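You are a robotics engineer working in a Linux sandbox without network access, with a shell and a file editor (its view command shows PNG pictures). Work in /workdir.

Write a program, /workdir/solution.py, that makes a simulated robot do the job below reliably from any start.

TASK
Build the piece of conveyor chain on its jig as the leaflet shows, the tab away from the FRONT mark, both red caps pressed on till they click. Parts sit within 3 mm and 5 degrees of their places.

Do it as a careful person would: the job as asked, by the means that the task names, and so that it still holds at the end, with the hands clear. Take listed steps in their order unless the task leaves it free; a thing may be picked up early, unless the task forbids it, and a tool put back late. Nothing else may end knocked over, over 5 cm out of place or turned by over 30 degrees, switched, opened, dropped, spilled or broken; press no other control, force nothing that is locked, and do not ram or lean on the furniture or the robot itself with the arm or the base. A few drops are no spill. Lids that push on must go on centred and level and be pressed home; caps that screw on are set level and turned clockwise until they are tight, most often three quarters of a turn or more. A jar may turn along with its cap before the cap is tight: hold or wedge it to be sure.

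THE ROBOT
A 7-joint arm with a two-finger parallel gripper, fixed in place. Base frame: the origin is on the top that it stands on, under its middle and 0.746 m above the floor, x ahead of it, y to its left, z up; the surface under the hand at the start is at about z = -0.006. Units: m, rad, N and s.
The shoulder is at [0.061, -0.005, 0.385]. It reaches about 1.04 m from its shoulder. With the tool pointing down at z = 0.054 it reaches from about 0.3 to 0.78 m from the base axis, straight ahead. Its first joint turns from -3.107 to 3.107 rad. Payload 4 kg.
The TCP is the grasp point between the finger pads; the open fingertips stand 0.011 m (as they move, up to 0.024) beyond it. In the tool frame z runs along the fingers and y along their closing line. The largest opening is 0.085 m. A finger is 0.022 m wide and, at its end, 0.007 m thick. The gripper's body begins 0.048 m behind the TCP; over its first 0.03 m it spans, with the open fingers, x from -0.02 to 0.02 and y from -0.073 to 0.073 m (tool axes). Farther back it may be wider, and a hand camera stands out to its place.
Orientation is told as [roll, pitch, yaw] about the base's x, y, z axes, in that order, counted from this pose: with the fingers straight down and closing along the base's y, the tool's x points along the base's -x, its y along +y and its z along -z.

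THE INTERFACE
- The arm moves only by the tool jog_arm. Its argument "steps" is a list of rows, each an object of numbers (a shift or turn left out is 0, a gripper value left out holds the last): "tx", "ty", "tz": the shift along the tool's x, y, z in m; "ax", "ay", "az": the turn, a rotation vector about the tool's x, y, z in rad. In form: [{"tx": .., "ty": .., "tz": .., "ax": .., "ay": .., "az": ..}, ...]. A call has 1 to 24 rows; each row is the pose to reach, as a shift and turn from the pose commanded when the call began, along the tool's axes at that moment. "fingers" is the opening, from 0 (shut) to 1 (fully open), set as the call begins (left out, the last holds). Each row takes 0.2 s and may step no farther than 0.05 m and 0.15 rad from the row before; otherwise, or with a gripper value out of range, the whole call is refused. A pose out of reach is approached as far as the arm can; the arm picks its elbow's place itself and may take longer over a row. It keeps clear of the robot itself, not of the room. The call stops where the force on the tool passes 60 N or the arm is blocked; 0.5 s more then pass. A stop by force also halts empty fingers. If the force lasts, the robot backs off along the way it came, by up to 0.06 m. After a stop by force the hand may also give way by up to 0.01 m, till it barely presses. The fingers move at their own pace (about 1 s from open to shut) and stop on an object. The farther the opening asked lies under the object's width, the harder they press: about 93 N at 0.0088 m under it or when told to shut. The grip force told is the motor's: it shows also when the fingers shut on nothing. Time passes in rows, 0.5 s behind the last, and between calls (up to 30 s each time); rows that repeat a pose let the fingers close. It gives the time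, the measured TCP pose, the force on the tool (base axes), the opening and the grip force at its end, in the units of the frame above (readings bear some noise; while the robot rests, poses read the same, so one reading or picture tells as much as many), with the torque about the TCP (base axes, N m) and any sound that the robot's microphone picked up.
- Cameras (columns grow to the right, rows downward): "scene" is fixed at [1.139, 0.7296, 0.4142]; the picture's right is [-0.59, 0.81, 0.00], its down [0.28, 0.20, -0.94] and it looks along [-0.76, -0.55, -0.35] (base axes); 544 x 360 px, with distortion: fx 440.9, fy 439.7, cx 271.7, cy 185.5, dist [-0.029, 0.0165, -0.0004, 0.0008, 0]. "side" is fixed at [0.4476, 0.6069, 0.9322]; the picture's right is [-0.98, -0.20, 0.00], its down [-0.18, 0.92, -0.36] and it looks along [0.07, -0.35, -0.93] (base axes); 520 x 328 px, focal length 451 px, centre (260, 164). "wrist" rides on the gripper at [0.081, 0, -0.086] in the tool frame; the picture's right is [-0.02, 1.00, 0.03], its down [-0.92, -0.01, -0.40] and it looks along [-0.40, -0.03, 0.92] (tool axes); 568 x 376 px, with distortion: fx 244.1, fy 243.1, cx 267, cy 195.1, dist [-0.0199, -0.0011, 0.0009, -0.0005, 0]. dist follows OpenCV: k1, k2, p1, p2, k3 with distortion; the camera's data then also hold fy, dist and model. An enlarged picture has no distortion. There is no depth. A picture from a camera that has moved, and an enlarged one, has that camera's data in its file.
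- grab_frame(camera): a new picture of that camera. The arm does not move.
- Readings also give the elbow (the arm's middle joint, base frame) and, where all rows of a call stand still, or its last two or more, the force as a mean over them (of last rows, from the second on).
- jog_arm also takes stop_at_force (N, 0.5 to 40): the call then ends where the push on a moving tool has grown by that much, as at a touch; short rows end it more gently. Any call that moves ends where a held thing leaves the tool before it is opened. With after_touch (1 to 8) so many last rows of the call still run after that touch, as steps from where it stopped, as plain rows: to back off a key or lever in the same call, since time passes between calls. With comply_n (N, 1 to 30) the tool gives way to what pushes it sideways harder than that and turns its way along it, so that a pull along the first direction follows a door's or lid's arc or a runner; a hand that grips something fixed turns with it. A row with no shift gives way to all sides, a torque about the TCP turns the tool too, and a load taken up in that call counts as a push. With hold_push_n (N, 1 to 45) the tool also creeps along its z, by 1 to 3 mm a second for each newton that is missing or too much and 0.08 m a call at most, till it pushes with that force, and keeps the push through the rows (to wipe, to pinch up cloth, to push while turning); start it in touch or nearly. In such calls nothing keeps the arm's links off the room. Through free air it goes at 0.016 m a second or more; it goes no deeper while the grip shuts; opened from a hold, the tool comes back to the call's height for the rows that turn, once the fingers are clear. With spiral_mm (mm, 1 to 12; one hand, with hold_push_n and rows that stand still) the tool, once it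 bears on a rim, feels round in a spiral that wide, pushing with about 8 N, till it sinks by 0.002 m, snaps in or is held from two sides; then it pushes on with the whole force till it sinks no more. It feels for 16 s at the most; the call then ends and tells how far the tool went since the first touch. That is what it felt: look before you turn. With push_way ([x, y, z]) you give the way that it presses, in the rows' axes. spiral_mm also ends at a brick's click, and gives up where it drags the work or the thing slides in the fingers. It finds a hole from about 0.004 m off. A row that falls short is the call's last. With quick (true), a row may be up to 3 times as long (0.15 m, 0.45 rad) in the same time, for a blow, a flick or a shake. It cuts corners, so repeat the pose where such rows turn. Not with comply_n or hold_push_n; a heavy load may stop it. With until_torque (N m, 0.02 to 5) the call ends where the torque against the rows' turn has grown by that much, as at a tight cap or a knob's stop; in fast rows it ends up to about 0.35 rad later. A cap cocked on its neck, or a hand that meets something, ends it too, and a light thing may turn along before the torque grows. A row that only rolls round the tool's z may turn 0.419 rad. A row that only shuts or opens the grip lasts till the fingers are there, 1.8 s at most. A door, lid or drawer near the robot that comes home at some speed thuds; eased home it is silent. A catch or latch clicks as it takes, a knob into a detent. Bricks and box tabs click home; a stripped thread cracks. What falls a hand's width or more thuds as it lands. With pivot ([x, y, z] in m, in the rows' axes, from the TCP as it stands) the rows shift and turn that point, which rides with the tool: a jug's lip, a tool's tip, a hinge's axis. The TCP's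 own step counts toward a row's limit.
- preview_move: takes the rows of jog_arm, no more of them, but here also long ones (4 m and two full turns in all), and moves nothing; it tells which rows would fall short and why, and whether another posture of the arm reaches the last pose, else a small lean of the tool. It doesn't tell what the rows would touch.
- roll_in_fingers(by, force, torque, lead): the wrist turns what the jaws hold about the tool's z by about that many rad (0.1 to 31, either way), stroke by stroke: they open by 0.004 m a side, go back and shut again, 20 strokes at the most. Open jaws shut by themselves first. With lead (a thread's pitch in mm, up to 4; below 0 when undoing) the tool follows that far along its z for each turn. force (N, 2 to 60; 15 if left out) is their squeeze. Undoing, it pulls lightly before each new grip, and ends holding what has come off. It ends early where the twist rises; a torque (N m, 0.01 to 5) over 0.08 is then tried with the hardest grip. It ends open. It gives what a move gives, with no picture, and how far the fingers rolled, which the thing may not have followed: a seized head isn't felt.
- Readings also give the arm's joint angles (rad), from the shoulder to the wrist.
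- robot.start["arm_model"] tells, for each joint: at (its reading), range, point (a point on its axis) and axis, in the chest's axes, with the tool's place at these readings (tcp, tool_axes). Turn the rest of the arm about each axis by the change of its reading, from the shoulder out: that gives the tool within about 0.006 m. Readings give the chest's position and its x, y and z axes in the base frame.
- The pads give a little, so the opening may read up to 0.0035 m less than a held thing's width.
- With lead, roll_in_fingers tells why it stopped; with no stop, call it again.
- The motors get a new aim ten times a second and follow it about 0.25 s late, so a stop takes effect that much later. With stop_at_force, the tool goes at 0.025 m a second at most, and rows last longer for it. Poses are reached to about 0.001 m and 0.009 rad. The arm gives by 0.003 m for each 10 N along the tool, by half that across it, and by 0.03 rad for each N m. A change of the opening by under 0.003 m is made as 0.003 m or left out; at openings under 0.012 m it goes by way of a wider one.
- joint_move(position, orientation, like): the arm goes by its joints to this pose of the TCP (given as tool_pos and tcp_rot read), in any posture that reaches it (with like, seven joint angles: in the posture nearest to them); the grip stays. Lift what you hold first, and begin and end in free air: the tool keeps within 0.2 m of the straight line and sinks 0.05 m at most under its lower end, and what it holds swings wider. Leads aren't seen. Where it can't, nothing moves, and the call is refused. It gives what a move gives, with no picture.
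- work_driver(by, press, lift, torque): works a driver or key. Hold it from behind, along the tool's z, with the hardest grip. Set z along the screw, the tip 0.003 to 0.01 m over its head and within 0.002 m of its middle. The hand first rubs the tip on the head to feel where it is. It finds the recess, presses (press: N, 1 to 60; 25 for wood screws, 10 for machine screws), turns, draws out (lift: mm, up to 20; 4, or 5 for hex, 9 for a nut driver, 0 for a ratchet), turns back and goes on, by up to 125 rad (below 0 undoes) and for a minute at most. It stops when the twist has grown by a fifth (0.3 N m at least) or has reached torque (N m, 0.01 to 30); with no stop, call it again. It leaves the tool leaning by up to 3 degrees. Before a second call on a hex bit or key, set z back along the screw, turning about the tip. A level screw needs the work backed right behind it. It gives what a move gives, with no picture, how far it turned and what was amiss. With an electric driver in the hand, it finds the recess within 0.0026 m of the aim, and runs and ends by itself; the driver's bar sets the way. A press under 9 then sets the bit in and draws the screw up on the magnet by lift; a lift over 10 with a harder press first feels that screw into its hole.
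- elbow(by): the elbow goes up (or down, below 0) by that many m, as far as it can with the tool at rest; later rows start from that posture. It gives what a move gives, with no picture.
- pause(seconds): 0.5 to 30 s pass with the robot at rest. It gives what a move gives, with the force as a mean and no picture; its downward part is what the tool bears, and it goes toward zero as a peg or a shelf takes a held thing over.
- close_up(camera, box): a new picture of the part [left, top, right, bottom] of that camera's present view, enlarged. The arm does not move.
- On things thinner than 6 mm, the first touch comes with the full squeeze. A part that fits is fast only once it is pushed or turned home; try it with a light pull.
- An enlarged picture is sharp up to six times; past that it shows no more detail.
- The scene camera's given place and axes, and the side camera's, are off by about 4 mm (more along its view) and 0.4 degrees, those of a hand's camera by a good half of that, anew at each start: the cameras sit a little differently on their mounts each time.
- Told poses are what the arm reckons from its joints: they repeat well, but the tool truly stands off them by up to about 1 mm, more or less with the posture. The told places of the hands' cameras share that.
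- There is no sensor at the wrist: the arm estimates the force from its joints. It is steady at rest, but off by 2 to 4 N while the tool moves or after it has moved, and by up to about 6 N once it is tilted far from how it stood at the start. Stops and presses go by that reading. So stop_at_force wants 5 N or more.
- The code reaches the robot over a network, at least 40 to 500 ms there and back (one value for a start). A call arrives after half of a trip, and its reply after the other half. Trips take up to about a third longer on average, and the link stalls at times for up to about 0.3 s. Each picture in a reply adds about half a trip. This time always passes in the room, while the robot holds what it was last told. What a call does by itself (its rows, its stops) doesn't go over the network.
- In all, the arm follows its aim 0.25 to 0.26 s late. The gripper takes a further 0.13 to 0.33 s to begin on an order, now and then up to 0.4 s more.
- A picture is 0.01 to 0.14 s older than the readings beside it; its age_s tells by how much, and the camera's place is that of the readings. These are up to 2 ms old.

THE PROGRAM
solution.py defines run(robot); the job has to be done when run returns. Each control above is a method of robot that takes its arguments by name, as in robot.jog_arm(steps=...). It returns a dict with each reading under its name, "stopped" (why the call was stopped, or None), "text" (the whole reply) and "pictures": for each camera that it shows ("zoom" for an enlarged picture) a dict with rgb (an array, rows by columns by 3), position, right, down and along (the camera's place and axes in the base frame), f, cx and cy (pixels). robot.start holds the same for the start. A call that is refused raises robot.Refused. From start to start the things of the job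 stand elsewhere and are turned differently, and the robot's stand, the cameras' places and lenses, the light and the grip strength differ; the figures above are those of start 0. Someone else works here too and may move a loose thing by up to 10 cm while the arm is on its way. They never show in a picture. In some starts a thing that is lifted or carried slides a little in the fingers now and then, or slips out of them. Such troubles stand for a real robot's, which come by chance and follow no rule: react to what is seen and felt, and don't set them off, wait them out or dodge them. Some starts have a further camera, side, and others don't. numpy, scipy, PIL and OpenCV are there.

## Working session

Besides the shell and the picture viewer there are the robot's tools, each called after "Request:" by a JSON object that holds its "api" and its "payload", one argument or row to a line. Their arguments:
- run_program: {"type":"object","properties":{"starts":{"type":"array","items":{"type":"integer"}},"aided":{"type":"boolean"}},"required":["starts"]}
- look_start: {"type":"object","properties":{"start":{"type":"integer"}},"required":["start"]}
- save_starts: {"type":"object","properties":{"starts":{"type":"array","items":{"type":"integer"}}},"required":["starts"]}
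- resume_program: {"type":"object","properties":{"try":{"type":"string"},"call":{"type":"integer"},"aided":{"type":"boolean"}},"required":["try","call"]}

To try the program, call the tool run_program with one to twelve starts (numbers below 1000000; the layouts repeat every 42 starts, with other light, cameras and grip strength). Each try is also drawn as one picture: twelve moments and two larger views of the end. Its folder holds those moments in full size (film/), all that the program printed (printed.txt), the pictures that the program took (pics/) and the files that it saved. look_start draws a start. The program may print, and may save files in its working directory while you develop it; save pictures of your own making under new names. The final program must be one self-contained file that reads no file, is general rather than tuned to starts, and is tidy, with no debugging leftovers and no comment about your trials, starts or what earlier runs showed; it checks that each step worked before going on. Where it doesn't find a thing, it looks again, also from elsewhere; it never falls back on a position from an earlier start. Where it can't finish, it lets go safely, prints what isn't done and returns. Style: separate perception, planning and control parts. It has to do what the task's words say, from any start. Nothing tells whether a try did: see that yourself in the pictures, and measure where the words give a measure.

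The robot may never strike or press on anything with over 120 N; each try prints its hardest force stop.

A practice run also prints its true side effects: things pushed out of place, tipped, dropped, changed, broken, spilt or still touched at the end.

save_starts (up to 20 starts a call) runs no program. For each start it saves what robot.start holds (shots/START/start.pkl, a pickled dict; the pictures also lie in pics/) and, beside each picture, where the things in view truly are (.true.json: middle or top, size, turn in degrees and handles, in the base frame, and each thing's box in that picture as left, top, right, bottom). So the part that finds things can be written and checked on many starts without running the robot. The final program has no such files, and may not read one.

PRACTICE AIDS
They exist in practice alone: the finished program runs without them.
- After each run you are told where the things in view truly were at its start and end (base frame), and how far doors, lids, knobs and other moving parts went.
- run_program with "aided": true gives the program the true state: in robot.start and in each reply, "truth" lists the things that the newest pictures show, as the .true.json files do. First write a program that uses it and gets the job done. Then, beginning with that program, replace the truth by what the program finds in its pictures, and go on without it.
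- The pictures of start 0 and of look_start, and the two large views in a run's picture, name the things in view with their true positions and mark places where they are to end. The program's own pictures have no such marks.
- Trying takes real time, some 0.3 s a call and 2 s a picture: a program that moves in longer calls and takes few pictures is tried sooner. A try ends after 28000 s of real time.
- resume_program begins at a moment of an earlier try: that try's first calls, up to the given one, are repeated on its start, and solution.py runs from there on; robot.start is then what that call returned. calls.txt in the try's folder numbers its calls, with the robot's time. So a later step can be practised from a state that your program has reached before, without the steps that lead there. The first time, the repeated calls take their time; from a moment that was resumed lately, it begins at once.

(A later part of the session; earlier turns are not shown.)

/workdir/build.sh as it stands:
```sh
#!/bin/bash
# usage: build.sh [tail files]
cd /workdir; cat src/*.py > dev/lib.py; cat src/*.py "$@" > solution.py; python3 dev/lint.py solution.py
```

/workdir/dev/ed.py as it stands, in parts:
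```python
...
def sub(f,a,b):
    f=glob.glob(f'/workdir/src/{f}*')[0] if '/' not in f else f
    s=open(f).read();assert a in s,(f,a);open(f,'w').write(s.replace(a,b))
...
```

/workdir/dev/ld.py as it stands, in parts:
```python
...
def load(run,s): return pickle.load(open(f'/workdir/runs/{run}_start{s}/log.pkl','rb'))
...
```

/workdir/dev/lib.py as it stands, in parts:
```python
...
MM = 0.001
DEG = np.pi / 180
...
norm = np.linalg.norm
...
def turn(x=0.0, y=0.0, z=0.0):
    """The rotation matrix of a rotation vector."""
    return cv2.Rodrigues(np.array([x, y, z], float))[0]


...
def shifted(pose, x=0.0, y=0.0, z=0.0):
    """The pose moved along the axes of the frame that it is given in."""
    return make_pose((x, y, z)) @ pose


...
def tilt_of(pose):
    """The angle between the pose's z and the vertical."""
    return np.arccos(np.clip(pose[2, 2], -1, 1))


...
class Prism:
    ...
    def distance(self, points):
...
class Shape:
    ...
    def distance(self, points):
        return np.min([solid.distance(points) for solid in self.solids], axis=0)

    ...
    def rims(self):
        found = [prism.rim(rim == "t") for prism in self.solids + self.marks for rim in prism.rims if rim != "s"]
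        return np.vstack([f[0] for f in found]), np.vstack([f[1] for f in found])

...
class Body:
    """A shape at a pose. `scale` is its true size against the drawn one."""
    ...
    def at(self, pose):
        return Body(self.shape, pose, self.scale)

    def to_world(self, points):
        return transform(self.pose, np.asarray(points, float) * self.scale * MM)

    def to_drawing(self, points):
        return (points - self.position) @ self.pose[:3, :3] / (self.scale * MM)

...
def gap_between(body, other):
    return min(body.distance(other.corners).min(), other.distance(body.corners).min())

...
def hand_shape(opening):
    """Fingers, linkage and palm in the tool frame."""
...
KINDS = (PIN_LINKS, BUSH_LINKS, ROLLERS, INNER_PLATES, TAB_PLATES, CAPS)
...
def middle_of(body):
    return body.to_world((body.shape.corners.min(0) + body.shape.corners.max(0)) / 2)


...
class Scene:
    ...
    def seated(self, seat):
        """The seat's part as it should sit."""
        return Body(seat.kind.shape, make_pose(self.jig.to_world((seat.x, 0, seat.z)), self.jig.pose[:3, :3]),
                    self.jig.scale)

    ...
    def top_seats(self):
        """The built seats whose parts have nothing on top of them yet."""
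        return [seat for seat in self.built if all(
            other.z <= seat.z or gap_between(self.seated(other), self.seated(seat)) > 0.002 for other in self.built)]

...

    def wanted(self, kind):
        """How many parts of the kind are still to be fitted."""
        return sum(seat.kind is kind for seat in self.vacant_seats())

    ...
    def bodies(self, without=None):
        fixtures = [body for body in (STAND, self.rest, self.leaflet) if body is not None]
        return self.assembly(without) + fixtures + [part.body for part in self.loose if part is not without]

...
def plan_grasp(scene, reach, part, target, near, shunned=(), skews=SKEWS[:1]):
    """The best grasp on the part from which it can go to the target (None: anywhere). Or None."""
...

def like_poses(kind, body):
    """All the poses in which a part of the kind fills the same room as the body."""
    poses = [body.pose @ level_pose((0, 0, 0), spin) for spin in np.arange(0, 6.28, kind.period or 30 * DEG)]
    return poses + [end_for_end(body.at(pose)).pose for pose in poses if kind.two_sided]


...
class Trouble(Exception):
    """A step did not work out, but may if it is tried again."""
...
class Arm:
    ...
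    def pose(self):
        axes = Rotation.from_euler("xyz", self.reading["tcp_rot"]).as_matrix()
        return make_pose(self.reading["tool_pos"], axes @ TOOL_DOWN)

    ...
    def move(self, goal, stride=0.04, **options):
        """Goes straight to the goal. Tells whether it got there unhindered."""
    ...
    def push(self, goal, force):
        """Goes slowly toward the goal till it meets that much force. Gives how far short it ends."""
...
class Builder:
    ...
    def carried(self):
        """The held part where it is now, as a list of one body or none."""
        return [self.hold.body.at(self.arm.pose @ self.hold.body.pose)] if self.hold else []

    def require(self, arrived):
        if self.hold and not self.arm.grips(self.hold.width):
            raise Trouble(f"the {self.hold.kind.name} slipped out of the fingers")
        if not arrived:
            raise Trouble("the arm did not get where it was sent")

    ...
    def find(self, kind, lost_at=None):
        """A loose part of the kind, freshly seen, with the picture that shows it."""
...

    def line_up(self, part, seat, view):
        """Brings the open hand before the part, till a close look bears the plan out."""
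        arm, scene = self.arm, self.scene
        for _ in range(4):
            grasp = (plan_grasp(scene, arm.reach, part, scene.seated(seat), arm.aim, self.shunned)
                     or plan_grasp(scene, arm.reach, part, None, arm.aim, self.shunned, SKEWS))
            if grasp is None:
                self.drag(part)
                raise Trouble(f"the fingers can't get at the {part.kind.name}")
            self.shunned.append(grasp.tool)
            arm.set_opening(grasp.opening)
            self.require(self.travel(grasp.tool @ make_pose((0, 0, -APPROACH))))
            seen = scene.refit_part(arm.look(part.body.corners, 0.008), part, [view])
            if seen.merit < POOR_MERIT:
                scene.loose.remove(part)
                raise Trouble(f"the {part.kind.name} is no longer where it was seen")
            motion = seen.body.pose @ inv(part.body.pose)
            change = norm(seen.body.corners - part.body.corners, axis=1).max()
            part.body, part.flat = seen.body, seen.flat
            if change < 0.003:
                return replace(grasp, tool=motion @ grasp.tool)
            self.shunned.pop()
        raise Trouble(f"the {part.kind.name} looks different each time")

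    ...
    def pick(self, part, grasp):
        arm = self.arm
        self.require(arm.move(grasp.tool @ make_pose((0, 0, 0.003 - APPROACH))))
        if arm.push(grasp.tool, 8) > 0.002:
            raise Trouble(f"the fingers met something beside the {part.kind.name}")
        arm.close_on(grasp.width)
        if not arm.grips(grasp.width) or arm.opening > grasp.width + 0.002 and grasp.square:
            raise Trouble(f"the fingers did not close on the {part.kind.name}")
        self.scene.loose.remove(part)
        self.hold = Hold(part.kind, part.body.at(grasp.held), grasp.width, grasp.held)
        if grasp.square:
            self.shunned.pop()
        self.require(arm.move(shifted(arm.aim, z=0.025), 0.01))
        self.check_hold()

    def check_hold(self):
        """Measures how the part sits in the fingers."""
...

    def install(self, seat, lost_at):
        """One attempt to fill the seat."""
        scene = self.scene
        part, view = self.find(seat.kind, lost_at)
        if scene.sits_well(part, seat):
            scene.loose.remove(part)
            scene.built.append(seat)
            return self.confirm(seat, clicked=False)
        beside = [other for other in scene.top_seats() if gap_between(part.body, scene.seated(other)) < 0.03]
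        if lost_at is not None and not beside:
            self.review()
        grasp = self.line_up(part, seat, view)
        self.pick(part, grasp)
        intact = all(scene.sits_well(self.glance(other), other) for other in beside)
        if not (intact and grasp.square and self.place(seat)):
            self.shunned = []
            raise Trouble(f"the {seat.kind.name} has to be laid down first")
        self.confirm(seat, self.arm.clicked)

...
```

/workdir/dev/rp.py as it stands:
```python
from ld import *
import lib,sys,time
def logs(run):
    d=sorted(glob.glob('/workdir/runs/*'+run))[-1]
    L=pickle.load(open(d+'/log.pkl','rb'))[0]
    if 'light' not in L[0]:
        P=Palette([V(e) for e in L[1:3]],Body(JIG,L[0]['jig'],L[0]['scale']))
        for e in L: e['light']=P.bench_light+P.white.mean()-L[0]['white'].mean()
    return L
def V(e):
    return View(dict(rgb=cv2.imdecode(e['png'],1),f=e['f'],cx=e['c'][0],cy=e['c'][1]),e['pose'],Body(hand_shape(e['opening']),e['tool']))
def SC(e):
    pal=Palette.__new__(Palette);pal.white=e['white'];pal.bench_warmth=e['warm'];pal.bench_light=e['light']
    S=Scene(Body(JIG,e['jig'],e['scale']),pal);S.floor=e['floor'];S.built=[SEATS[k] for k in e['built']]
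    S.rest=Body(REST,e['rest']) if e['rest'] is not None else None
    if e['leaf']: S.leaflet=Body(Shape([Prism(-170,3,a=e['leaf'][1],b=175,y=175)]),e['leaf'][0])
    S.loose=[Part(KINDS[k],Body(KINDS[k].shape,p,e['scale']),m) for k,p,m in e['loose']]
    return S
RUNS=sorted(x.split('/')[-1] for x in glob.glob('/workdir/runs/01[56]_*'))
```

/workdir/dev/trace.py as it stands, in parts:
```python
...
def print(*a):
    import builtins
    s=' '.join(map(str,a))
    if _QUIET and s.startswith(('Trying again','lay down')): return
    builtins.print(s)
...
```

View /workdir/pics/a.png

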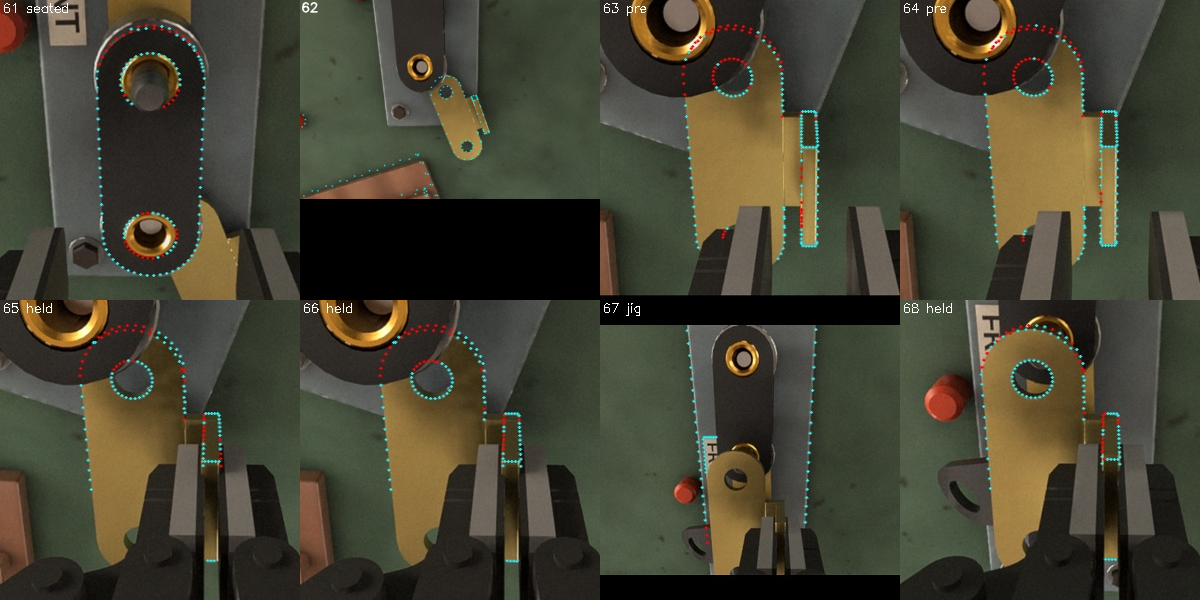

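```bash
cd /workdir; cat src/10_geom.py; cat dev/ed.py
```

```text
"""Builds a piece of conveyor chain on its jig.

The file has four parts: geometry and shapes, perception, planning, control.
Lengths are in metres, except in the shapes, which are drawn in millimetres.
Poses are 4 x 4 matrices in the base frame unless their name says otherwise.
"""
from collections import Counter
from dataclasses import dataclass, field, replace
from functools import cached_property, lru_cache, partial
from itertools import product

import cv2
import numpy as np
from scipy import ndimage
from scipy.optimize import least_squares
from scipy.spatial.transform import Rotation

# =============================================================================
# Geometry
# =============================================================================

MM = 0.001
DEG = np.pi / 180
TOOL_DOWN = np.diag([-1.0, 1.0, -1.0])
inv = np.linalg.inv
norm = np.linalg.norm


def make_pose(position=(0, 0, 0), axes=None):
    pose = np.eye(4)
    pose[:3, 3] = position
    if axes is not None:
        pose[:3, :3] = axes
    return pose


def turn(x=0.0, y=0.0, z=0.0):
    """The rotation matrix of a rotation vector."""
    return cv2.Rodrigues(np.array([x, y, z], float))[0]


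def turn_vector(axes):
    return Rotation.from_matrix(axes).as_rotvec()


def level_pose(position, yaw=0.0):
    return make_pose(position, turn(z=yaw))


def shifted(pose, x=0.0, y=0.0, z=0.0):
    """The pose moved along the axes of the frame that it is given in."""
    return make_pose((x, y, z)) @ pose


def transform(pose, points):
    return np.asarray(points, float) @ pose[:3, :3].T + pose[:3, 3]


def wrap(angle):
    return (angle + np.pi) % (2 * np.pi) - np.pi


def unit(vectors):
    return vectors / np.maximum(norm(vectors, axis=-1, keepdims=True), 1e-12)


def yaw_of(pose):
    return np.arctan2(pose[1, 0], pose[0, 0])


def tilt_of(pose):
    """The angle between the pose's z and the vertical."""
    return np.arccos(np.clip(pose[2, 2], -1, 1))


def turn_between(start, end):
    """The rotation vector of the shortest turn from one direction to another."""
    axis = np.cross(start, end)
    return unit(axis) * np.arctan2(norm(axis), np.dot(start, end))


def angle_between(pose, other):
    return norm(turn_vector(pose[:3, :3].T @ other[:3, :3]))


def grid(*axes):
    return np.stack(np.meshgrid(*axes, indexing="ij"), -1).reshape(-1, len(axes))


@dataclass
class Prism:
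    """An upright prism on a rounded rectangle: a box, a link plate or a cylinder.

    The rectangle has the half sides a and b and is grown by r all round. `taper`
    takes that much off r at the top, and `sink` is the radius of a countersink in
    each end. `rims` names the edges that show in a picture: "b" the bottom rim,
    "t" the top rim, "s" the upright outlines.
    """
    z0: float
    z1: float
    r: float = 0.0
    a: float = 0.0
    b: float = 0.0
    x: float = 0.0
    y: float = 0.0
    taper: float = 0.0
    sink: float = 0.0
    rims: str = "bts"
    colour: str = ""

    def distance(self, points):
        dx = np.abs(points[..., 0] - self.x) - self.a
        dy = np.abs(points[..., 1] - self.y) - self.b
        z = points[..., 2]
        side = np.hypot(np.maximum(dx, 0), np.maximum(dy, 0)) + np.minimum(np.maximum(dx, dy), 0) - self.r
        if self.taper:
            side = side + self.taper * np.clip((z - self.z0) / (self.z1 - self.z0), 0, 1)
        end = np.maximum(self.z0 - z, z - self.z1)
        if self.sink:
            end = end + 1.3 * (np.hypot(dx, dy) < self.sink)
        return np.hypot(np.maximum(side, 0), np.maximum(end, 0)) + np.minimum(np.maximum(side, end), 0)

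    def rim(self, top):
        """Points on the top or bottom rim, and the rim's direction at each."""
        r, z = (self.r - self.taper, self.z1) if top else (self.r, self.z0)
        points, tangents = [], []
        corners = np.array([(1, 1), (-1, 1), (-1, -1), (1, -1), (1, 1)]) * (self.a, self.b)
        for k in range(4):
            angles = (k + _fractions(np.pi / 2 * r)) * np.pi / 2
            outward = np.c_[np.cos(angles), np.sin(angles)]
            points.append(corners[k] + r * outward)
            tangents.append(outward[:, ::-1] * (-1, 1))
            side = corners[k + 1] - corners[k]
            steps = _fractions(norm(side))[:, None]
            points.append(corners[k] + r * unit(side)[::-1] * (1, -1) + steps * side)
            tangents.append(np.tile(unit(side), (len(steps), 1)))
        points, tangents = np.vstack(points) + (self.x, self.y), np.vstack(tangents)
        return np.c_[points, np.full(len(points), z)], np.c_[tangents, np.zeros(len(points))]

    def outline(self, eye):
        """Points on the upright outlines as seen from the eye, and their direction."""
        if self.r == 0:
            feet = grid((-self.a, self.a), (-self.b, self.b))
        else:
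            dx, dy = eye[0] - self.x, eye[1] - self.y
            spread = np.arccos(min(self.r / max(np.hypot(dx, dy), 1e-6), 1))
            angles = np.arctan2(dy, dx) + np.array([-spread, spread])
            feet = self.r * np.c_[np.cos(angles), np.sin(angles)]
        heights = self.z0 + (self.z1 - self.z0) * _fractions(self.z1 - self.z0)
        points = np.array([(self.x + x, self.y + y, z) for x, y in feet for z in heights])
        return points, np.tile((0.0, 0.0, 1.0), (len(points), 1))

    def skin(self):
        """Points on the faces that are wide enough to show their colour."""
        points, tangents = self.rim(True)
        found = [np.zeros((0, 3))]
        if self.r - self.taper > 5:
            found.append(points[::2] + 3 * np.cross((0, 0, 1), tangents[::2]))
            found.append(found[-1] - (0, 0, self.z1 - self.z0))
        if self.z1 - self.z0 > 10:
            found += [points[::2] - (0, 0, share * (self.z1 - self.z0)) for share in (0.25, 0.75)]
        return np.vstack(found)

    def hides(self, points, eye, margin):
        """Which of the points lie behind the prism (grown by the margin), seen from the eye?"""
        middle = np.array([self.x, self.y, (self.z0 + self.z1) / 2])
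        half = np.array([self.a + self.r, self.b + self.r, (self.z1 - self.z0) / 2]) + margin
        rays = eye - points + 1e-9
        low, high = (middle - half - points) / rays, (middle + half - points) / rays
        enter = np.maximum(np.minimum(low, high).max(1), 0)
        leave = np.minimum(np.maximum(low, high).min(1), 1)
        hidden = leave > enter
        steps = np.linspace(enter[hidden], leave[hidden], 12, axis=1)[:, 1:-1, None]
        hidden[hidden] = (self.distance(points[hidden, None] + steps * rays[hidden, None]) < margin).any(1)
        return hidden


def _fractions(length):
    """Where to sample an edge of this length: long edges are sampled more thinly."""
    count = int(np.ceil(2.2 * np.sqrt(max(length, 0))))
    return (np.arange(count) + 0.5) / max(count, 1)


@dataclass
class Shape:
    """Solid prisms, with `marks` (holes and prints) that only add edges."""
    solids: list
    marks: list = field(default_factory=list)

    def distance(self, points):
        return np.min([solid.distance(points) for solid in self.solids], axis=0)

    def hides(self, points, eye, margin=-0.05):
        return np.any([solid.hides(points, eye, margin) for solid in self.solids], axis=0)

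    @cached_property
    def rims(self):
        found = [prism.rim(rim == "t") for prism in self.solids + self.marks for rim in prism.rims if rim != "s"]
        return np.vstack([f[0] for f in found]), np.vstack([f[1] for f in found])

    @cached_property
    def corners(self):
        """Points on every rim of every solid: their hull is the shape's."""
        return np.vstack([solid.rim(top)[0] for solid in self.solids for top in (False, True)])

    @cached_property
    def skin(self):
        found = [(solid.skin(), solid.colour) for solid in self.solids if solid.colour]
        return np.vstack([f[0] for f in found]), np.concatenate([[f[1]] * len(f[0]) for f in found])

    def visible_edges(self, eye):
        """Points on the edges that face the eye, and the edges' directions."""
        found = [self.rims] + [solid.outline(eye) for solid in self.solids if "s" in solid.rims]
        points, tangents = np.vstack([f[0] for f in found]), np.vstack([f[1] for f in found])
        seen = ~self.hides(points, eye)
        return points[seen], tangents[seen]


@dataclass
class Body:
    """A shape at a pose. `scale` is its true size against the drawn one."""
    shape: Shape
    pose: np.ndarray
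    scale: float = 1.0

    @property
    def position(self):
        return self.pose[:3, 3]

    @property
    def corners(self):
        return self.to_world(self.shape.corners)

    def at(self, pose):
        return Body(self.shape, pose, self.scale)

    def to_world(self, points):
        return transform(self.pose, np.asarray(points, float) * self.scale * MM)

    def to_drawing(self, points):
        return (points - self.position) @ self.pose[:3, :3] / (self.scale * MM)

    def distance(self, points):
        return self.shape.distance(self.to_drawing(points)) * self.scale * MM

    def hides(self, points, eye, margin):
        return self.shape.hides(self.to_drawing(points), self.to_drawing(eye), margin)


def gap_between(body, other):
    return min(body.distance(other.corners).min(), other.distance(body.corners).min())
import glob
def sub(f,a,b):
    f=glob.glob(f'/workdir/src/{f}*')[0] if '/' not in f else f
    s=open(f).read();assert a in s,(f,a);open(f,'w').write(s.replace(a,b))
def between(f,a,b,new):
    f=glob.glob(f'/workdir/src/{f}*')[0] if '/' not in f else f
    s=open(f).read();i=s.index(a);j=s.index(b,i+1) if b else len(s);open(f,'w').write(s[:i]+new+s[j:])
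```

```bash
cd /workdir; grep -h -B3 -A6 "RECOVER" runs/023_start52/trace.txt | sed -n 18,60p | cut -c1-180; echo; grep -B6 -A3 RECOVER runs/023_start58/trace.txt | cut -c1-180; for f in runs/023_*/trace.txt; do echo $f; grep "jog t" $f | grep -v "hold_push\|snap" | awk -F'F \\[' '{split($2,a,/[],]/); m=sqrt(a[1]^2+a[2]^2+a[3]^2); if (m>14) print}' | cut -c1-110 | head -8; done
```

```text
  jig #45 0.79 [-0.2, 0.4, -0.1] [0.0, 0.0, 0.0]
  seated #46 0.84 [-0.4, -0.0, -0.3] [-0.2, -0.2, 0.0]
  seated #47 0.80 [-0.1, 0.1, -0.4] [-0.5, -0.1, -0.0]
  seated #48 0.85 [-0.1, 0.3, -0.8] [-1.2, -0.6, 0.0]
--
  grasp at [0.285, -0.073, 0.032] lean 15 twist -0.1 w 29.0 open 42 held [-6.0, 0.0, 27.0] 
  held #62 False 0.97 [0.3, -0.1, 0.1] [0.1, -0.2, 0.3]
  opening 28.8
  RECOVER <run_path>.Trouble: the inner plate has to be laid down first
  LAY DOWN
    jog t=547 {'stop_at_force': 6} lag [0.1, 0.1, 2.1] F [0.0, 0.0, 2.0] open 28.8 stopped in row 11: the force on the tool changed by as much as was ask  
  update #63 5s inner plate i0.98 i0.97 t1.00 c0.97 c0.91
  update #64 4s  i0.98 i0.97 t1.00 c0.97 c0.91
  jig #65 0.81 [-0.1, 0.3, -0.1] [0.0, 0.0, 0.1]
  seated #66 0.80 [-0.0, 0.1, -0.3] [-0.4, 0.1, -0.0]
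--
  grasp at [0.289, -0.006, 0.032] lean 15 twist 0.1 w 29.0 open 42 held [-6.0, 0.0, 27.0] 
  held #77 False 0.96 [-0.3, -0.0, -0.1] [0.0, -0.3, -0.1]
  opening 28.8
  RECOVER <run_path>.Trouble: the inner plate has to be laid down first
  LAY DOWN
    jog t=650 {'stop_at_force': 6} lag [0.1, -0.3, 2.1] F [0.0, 0.0, 2.0] open 28.8 stopped in row 12: the force on the tool changed by as much as was ask  
  update #78 3s inner plate i0.93 t1.00 c0.97 c0.95
  update #79 2s  i0.96 t1.00 c0.97 c0.95
  jig #80 0.78 [-0.1, -0.1, -0.0] [0.0, 0.0, 0.1]
  seated #81 0.73 [-0.0, 0.1, -0.5] [-0.0, -0.5, -0.0]

== inner plate 50  t=430 real 640
  update #56 19s  i0.95 t0.92 c0.98 c0.97
  pregrasp #57 0.96 [-0.5, 0.0, 0.0] [0.0, 0.0, -0.1]
  grasp at [0.813, 0.258, 0.031] lean 26 twist 1.0 w 29.8 open 49 held [11.8, 0.0, 29.7] SKEW
  held #58 False 0.86 [0.1, 0.0, 0.3] [0.1, -0.7, -0.6]
  opening 29.6
  RECOVER <run_path>.Trouble: the inner plate has to be laid down first
  LAY DOWN
    jog t=465 {} lag [154.0, 160.7, 24.6] F [-2.0, 1.0, 1.0] open 20.4 stopped in row 7: the held thing left the tool; the commanded pose is   
  update #59 4s inner plate i0.90 t0.92 c0.98 c0.97
runs/023_start46/trace.txt
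    jog t=620 {} lag [0.7, -0.2, 8.6] F [-6.0, -2.0, 19.0] open 16.4   
    jog t=621 {} lag [0.7, -0.2, 11.5] F [-8.0, -3.0, 26.0] open 16.4   
    jog t=664 {} lag [1.1, 0.2, 8.7] F [-4.0, -3.0, 16.0] open 16.4   
runs/023_start48/trace.txt
    jog t=756 {} lag [0.7, 0.3, 6.0] F [-3.0, 1.0, 15.0] open 17.6   
    jog t=757 {} lag [0.8, 0.4, 8.8] F [-5.0, 1.0, 21.0] open 17.6   
    jog t=798 {} lag [1.0, 0.5, 5.9] F [-2.0, -1.0, 17.0] open 17.2   
    jog t=799 {} lag [1.0, 0.6, 8.8] F [-4.0, -1.0, 22.0] open 17.2   
    jog t=800 {} lag [1.1, 0.6, 11.0] F [-4.0, -2.0, 25.0] open 17.2   
    jog t=802 {} lag [1.3, 0.4, 10.9] F [-4.0, -1.0, 25.0] open 17.2   
    jog t=803 {} lag [1.7, -0.0, 12.7] F [-5.0, -2.0, 29.0] open 17.2   
    jog t=804 {} lag [1.8, -0.0, 15.7] F [-7.0, -2.0, 35.0] open 17.2   
runs/023_start50/trace.txt
    jog t=628 {} lag [0.6, 0.2, 5.3] F [-2.0, -2.0, 16.0] open 16.7   
    jog t=672 {} lag [0.2, 0.7, 8.8] F [-5.0, -0.0, 19.0] open 17.3   
    jog t=674 {} lag [0.3, 0.7, 11.7] F [-7.0, -1.0, 25.0] open 17.3   
runs/023_start52/trace.txt
    jog t=786 {} lag [0.1, -0.3, 5.5] F [-5.0, -1.0, 14.0] open 16.0   
    jog t=826 {} lag [0.3, 0.5, 5.4] F [-4.0, -1.0, 14.0] open 16.0   
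runs/023_start54/trace.txt
    jog t=886 {} lag [0.4, 0.5, 5.3] F [-0.0, 4.0, 14.0] open 16.4   
runs/023_start55/trace.txt
    jog t=603 {} lag [-0.5, -1.4, -8.6] F [1.0, 5.0, -20.0] open 4.5   
    jog t=606 {} lag [-0.7, -0.2, 2.5] F [-0.0, -5.0, 18.0] open 4.0   
    jog t=780 {} lag [0.5, -2.9, -14.2] F [2.0, 6.0, -21.0] open 4.0   
    jog t=783 {} lag [-1.0, -2.3, -2.0] F [-2.0, -7.0, 18.0] open 4.0   
    jog t=2492 {} lag [0.0, 0.7, 8.6] F [-2.0, -5.0, 15.0] open 17.6   
    jog t=2494 {} lag [0.0, 0.7, 11.5] F [-3.0, -7.0, 21.0] open 17.6   
    jog t=2495 {} lag [0.0, 0.8, 14.4] F [-3.0, -9.0, 26.0] open 17.6   
    jog t=2537 {} lag [-0.0, 0.2, 5.5] F [-0.0, -5.0, 14.0] open 17.3   
runs/023_start57/trace.txt
    jog t=607 {} lag [0.5, 0.6, 8.8] F [-5.0, -5.0, 16.0] open 17.0   
    jog t=608 {} lag [0.3, 0.7, 11.8] F [-5.0, -6.0, 22.0] open 17.0   
    jog t=609 {} lag [0.4, 0.7, 14.7] F [-7.0, -7.0, 28.0] open 17.0   
    jog t=651 {} lag [-0.1, 0.7, 8.6] F [-4.0, -3.0, 16.0] open 17.0   
    jog t=653 {} lag [-0.0, 0.7, 11.5] F [-6.0, -5.0, 22.0] open 17.0   
    jog t=654 {} lag [0.1, 0.7, 14.4] F [-7.0, -7.0, 27.0] open 17.0   
runs/023_start58/trace.txt
    jog t=596 {} lag [-0.4, 0.6, 7.8] F [-8.0, -3.0, 18.0] open 16.8   
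    jog t=636 {} lag [-0.2, 0.4, 8.4] F [-8.0, -1.0, 18.0] open 16.8   
runs/023_start59/trace.txt
    jog t=748 {} lag [0.0, 0.0, 8.3] F [-6.0, 1.0, 16.0] open 16.5   
    jog t=750 {} lag [0.1, 0.0, 11.2] F [-8.0, 1.0, 22.0] open 16.5   
    jog t=751 {} lag [0.4, 0.2, 12.1] F [-7.0, 0.0, 25.0] open 16.5   
    jog t=752 {} lag [0.9, 0.3, 13.4] F [-6.0, 1.0, 29.0] open 16.5   
    jog t=753 {} lag [1.0, 0.3, 16.3] F [-8.0, 1.0, 34.0] open 16.5   
    jog t=754 {} lag [1.1, 0.3, 19.3] F [-10.0, 2.0, 40.0] open 16.5   
    jog t=756 {} lag [1.2, 0.2, 22.2] F [-12.0, 2.0, 45.0] open 16.5   
    jog t=772 {} lag [0.6, -0.2, 6.9] F [-3.0, -1.0, 15.0] open 0.0   
runs/023_start61/trace.txt
    jog t=743 {} lag [0.2, 1.1, 6.4] F [-2.0, -3.0, 14.0] open 16.4   
    jog t=744 {} lag [0.1, 1.1, 9.3] F [-2.0, -4.0, 20.0] open 16.4   
    jog t=746 {} lag [0.2, 1.2, 12.3] F [-2.0, -5.0, 27.0] open 16.4   
    jog t=747 {} lag [0.2, 1.2, 15.3] F [-3.0, -7.0, 34.0] open 16.4   
    jog t=748 {} lag [0.2, 1.2, 18.2] F [-4.0, -8.0, 40.0] open 16.4   
    jog t=750 {} lag [0.2, 1.3, 21.2] F [-4.0, -10.0, 47.0] open 16.4   
    jog t=767 {} lag [0.4, 1.1, 6.7] F [-3.0, -2.0, 16.0] open 0.0   
    jog t=768 {} lag [0.2, 1.2, 9.6] F [-3.0, -3.0, 20.0] open 0.0   
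```

```bash
cd /workdir; cp -r src /tmp/src_v3; cd dev; cat > /tmp/e.py <<'EOF'
from ed import *
sub('10','''    return min(body.distance(other.corners).min(), other.distance(body.corners).min())
''','''    return min(body.distance(other.corners).min(), other.distance(body.corners).min())


def gap_in_rising(body, other):
    """How near the body comes to the other as it goes straight up."""
    return min(gap_between(body.at(shifted(body.pose, z=z)), other) for z in np.arange(0, 0.07, 0.003))
''')
sub('45','''    def wanted(self, kind):''','''    def in_the_way(self, seat):
        """The loose parts of other kinds that lie where the seat's part has to come down."""
        return [part for part in self.loose
                if part.kind is not seat.kind and gap_in_rising(self.seated(seat), part.body) < 0.003]

    def wanted(self, kind):''')
sub('60','''def like_poses(kind, body):''','''LIFT_OFF = 0.003


def plan_lift(scene, load):
    """The sideways shift, mostly none, that lets the load (part and hand) rise clear of what overhangs it."""
    points = np.vstack([body.to_world(np.vstack([body.shape.corners, body.shape.rims[0]])) for body in load])
    others = [other for other in scene.bodies() if gap_between(other, load[0]) < 0.06] or [scene.jig]

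    def gaps(shifts):
        return np.min([other.distance(points + (0, 0, LIFT_OFF) + shifts[:, None]) for other in others], axis=0)

    def cost(shift):
        way = np.vstack([np.linspace(0, shift, 12), np.linspace(shift, shift + (0, 0, 0.07), 30)])
        return (allowed - gaps(way)).max() + 0.04 * norm(shift)

    none = np.zeros(3)
    allowed = np.minimum(gaps(none[None]), 0.003)
    if cost(none) < 0.002:
        return none
    return min([none] + [turn(z=angle * DEG) @ (length * MM, 0, 0)
                         for angle, length in product(range(0, 360, 30), (8, 16, 25, 36))], key=cost)


def like_poses(kind, body):''')
sub('80','''        self.require(arm.move(shifted(arm.aim, z=0.025), 0.01))
        self.check_hold()
''','''        shift = plan_lift(self.scene, self.carried() + [Body(hand_shape(arm.opening), arm.pose)])
        if shift.any():
            arm.move(shifted(arm.aim, z=LIFT_OFF))
            arm.push(shifted(arm.aim, *shift), 10)
        self.require(arm.move(shifted(arm.aim, z=0.025), 0.01))
        self.check_hold()
''')
sub('80','def line_up(self, part, seat, view):','def line_up(self, part, target, view):')
sub('80','''plan_grasp(scene, arm.reach, part, scene.seated(seat), arm.aim, self.shunned)
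''','''plan_grasp(scene, arm.reach, part, target, arm.aim, self.shunned)
''')
sub('80','''    def install(self, seat, lost_at):
        """One attempt to fill the seat."""
        scene = self.scene
''','''    def clear_the_way(self, seat):
        """Takes up a part that lies where the seat's part has to come down."""
        for other in self.scene.in_the_way(seat):
            part, view = self.find(other.kind, other.body.position)
            if part in self.scene.in_the_way(seat):
                self.pick(part, self.line_up(part, None, view))
                raise Trouble(f"the {part.kind.name} has to be put aside first")

    def install(self, seat, lost_at):
        """One attempt to fill the seat."""
        scene = self.scene
        self.clear_the_way(seat)
''')
sub('80','''gap_between(part.body, scene.seated(other)) < 0.03]''','''gap_in_rising(part.body, scene.seated(other)) < 0.02]''')
sub('80','''self.line_up(part, seat, view)''','''self.line_up(part, scene.seated(seat), view)''')
EOF
PYTHONPATH=. python3 /tmp/e.py; cd ..; ./build.sh dev/trace.py; cat > dev/c22.py <<'EOF'
from rp import *
for d in sorted(glob.glob('/workdir/runs/023_*'))+sorted(glob.glob('/workdir/runs/019_*')):
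    try: L=logs(d.split('/')[-1])
    except Exception as x: continue
    for i,e in enumerate(L):
        if e['what']=='held' and L[i-1]['what']=='part':
            S=SC(e);b=Body(KINDS[e['kind']].shape,shifted(e['guess'],z=-.025),e['scale']);h=Body(hand_shape(e['opening']),shifted(e['tool'],z=-.025))
            t=time.time();s=plan_lift(S,[b,h])
            bs=[o for o in S.top_seats() if gap_in_rising(b,S.seated(o))<.02]
            if s.any() or bs: print(d[-11:],e['n'],KINDS[e['kind']].name,S.jig.to_drawing(middle_of(b)).round(),'tilt %d'%(tilt_of(b.pose)/DEG),len(S.built),(s@S.jig.pose[:3,:3]/MM).round(),len(bs),'%.1fs'%(time.time()-t))
EOF
cd dev; python3 c22.py
```

```text
023_start54 77 tab plate [288. -67.  11.] tilt 0 9 [ 6. -6.  0.] 0 0.3s
023_start55 65 tab plate [118.  27.  21.] tilt 1 9 [1. 8. 0.] 1 3.2s
023_start55 85 tab plate [-1.  6. 64.] tilt 11 9 [0. 0. 0.] 2 0.1s
023_start55 104 inner plate [-49.   3.  64.] tilt 1 8 [0. 0. 0.] 2 0.1s
023_start55 117 roller [-74.  -0.  51.] tilt 1 7 [0. 0. 0.] 1 0.1s
023_start55 136 roller [-25.   6.  49.] tilt 1 6 [0. 0. 0.] 2 0.1s
023_start55 157 bush link [ 36. -13.  44.] tilt 152 5 [0. 0. 0.] 1 3.6s
023_start55 215 roller [25. -1. 43.] tilt 0 4 [0. 0. 0.] 2 0.1s
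023_start59 66 inner plate [49. -2. 59.] tilt 7 8 [0. 0. 0.] 3 0.1s
019_start19 59 roller [-24.   1.  44.] tilt 0 4 [0. 0. 0.] 2 0.1s
019_start43 18 bush link [-59.  32.  27.] tilt 0 1 [0. 0. 0.] 1 0.1s
019_start43 136 cap [  3. -23.  20.] tilt 0 11 [-6. -5.  0.] 1 4.0s
019_start48 92 roller [-26.   0.  45.] tilt 0 4 [0. 0. 0.] 1 0.1s
```

```bash
cd /workdir; ./build.sh dev/trace.py dev/drop.py
```

```text
(no output)
```

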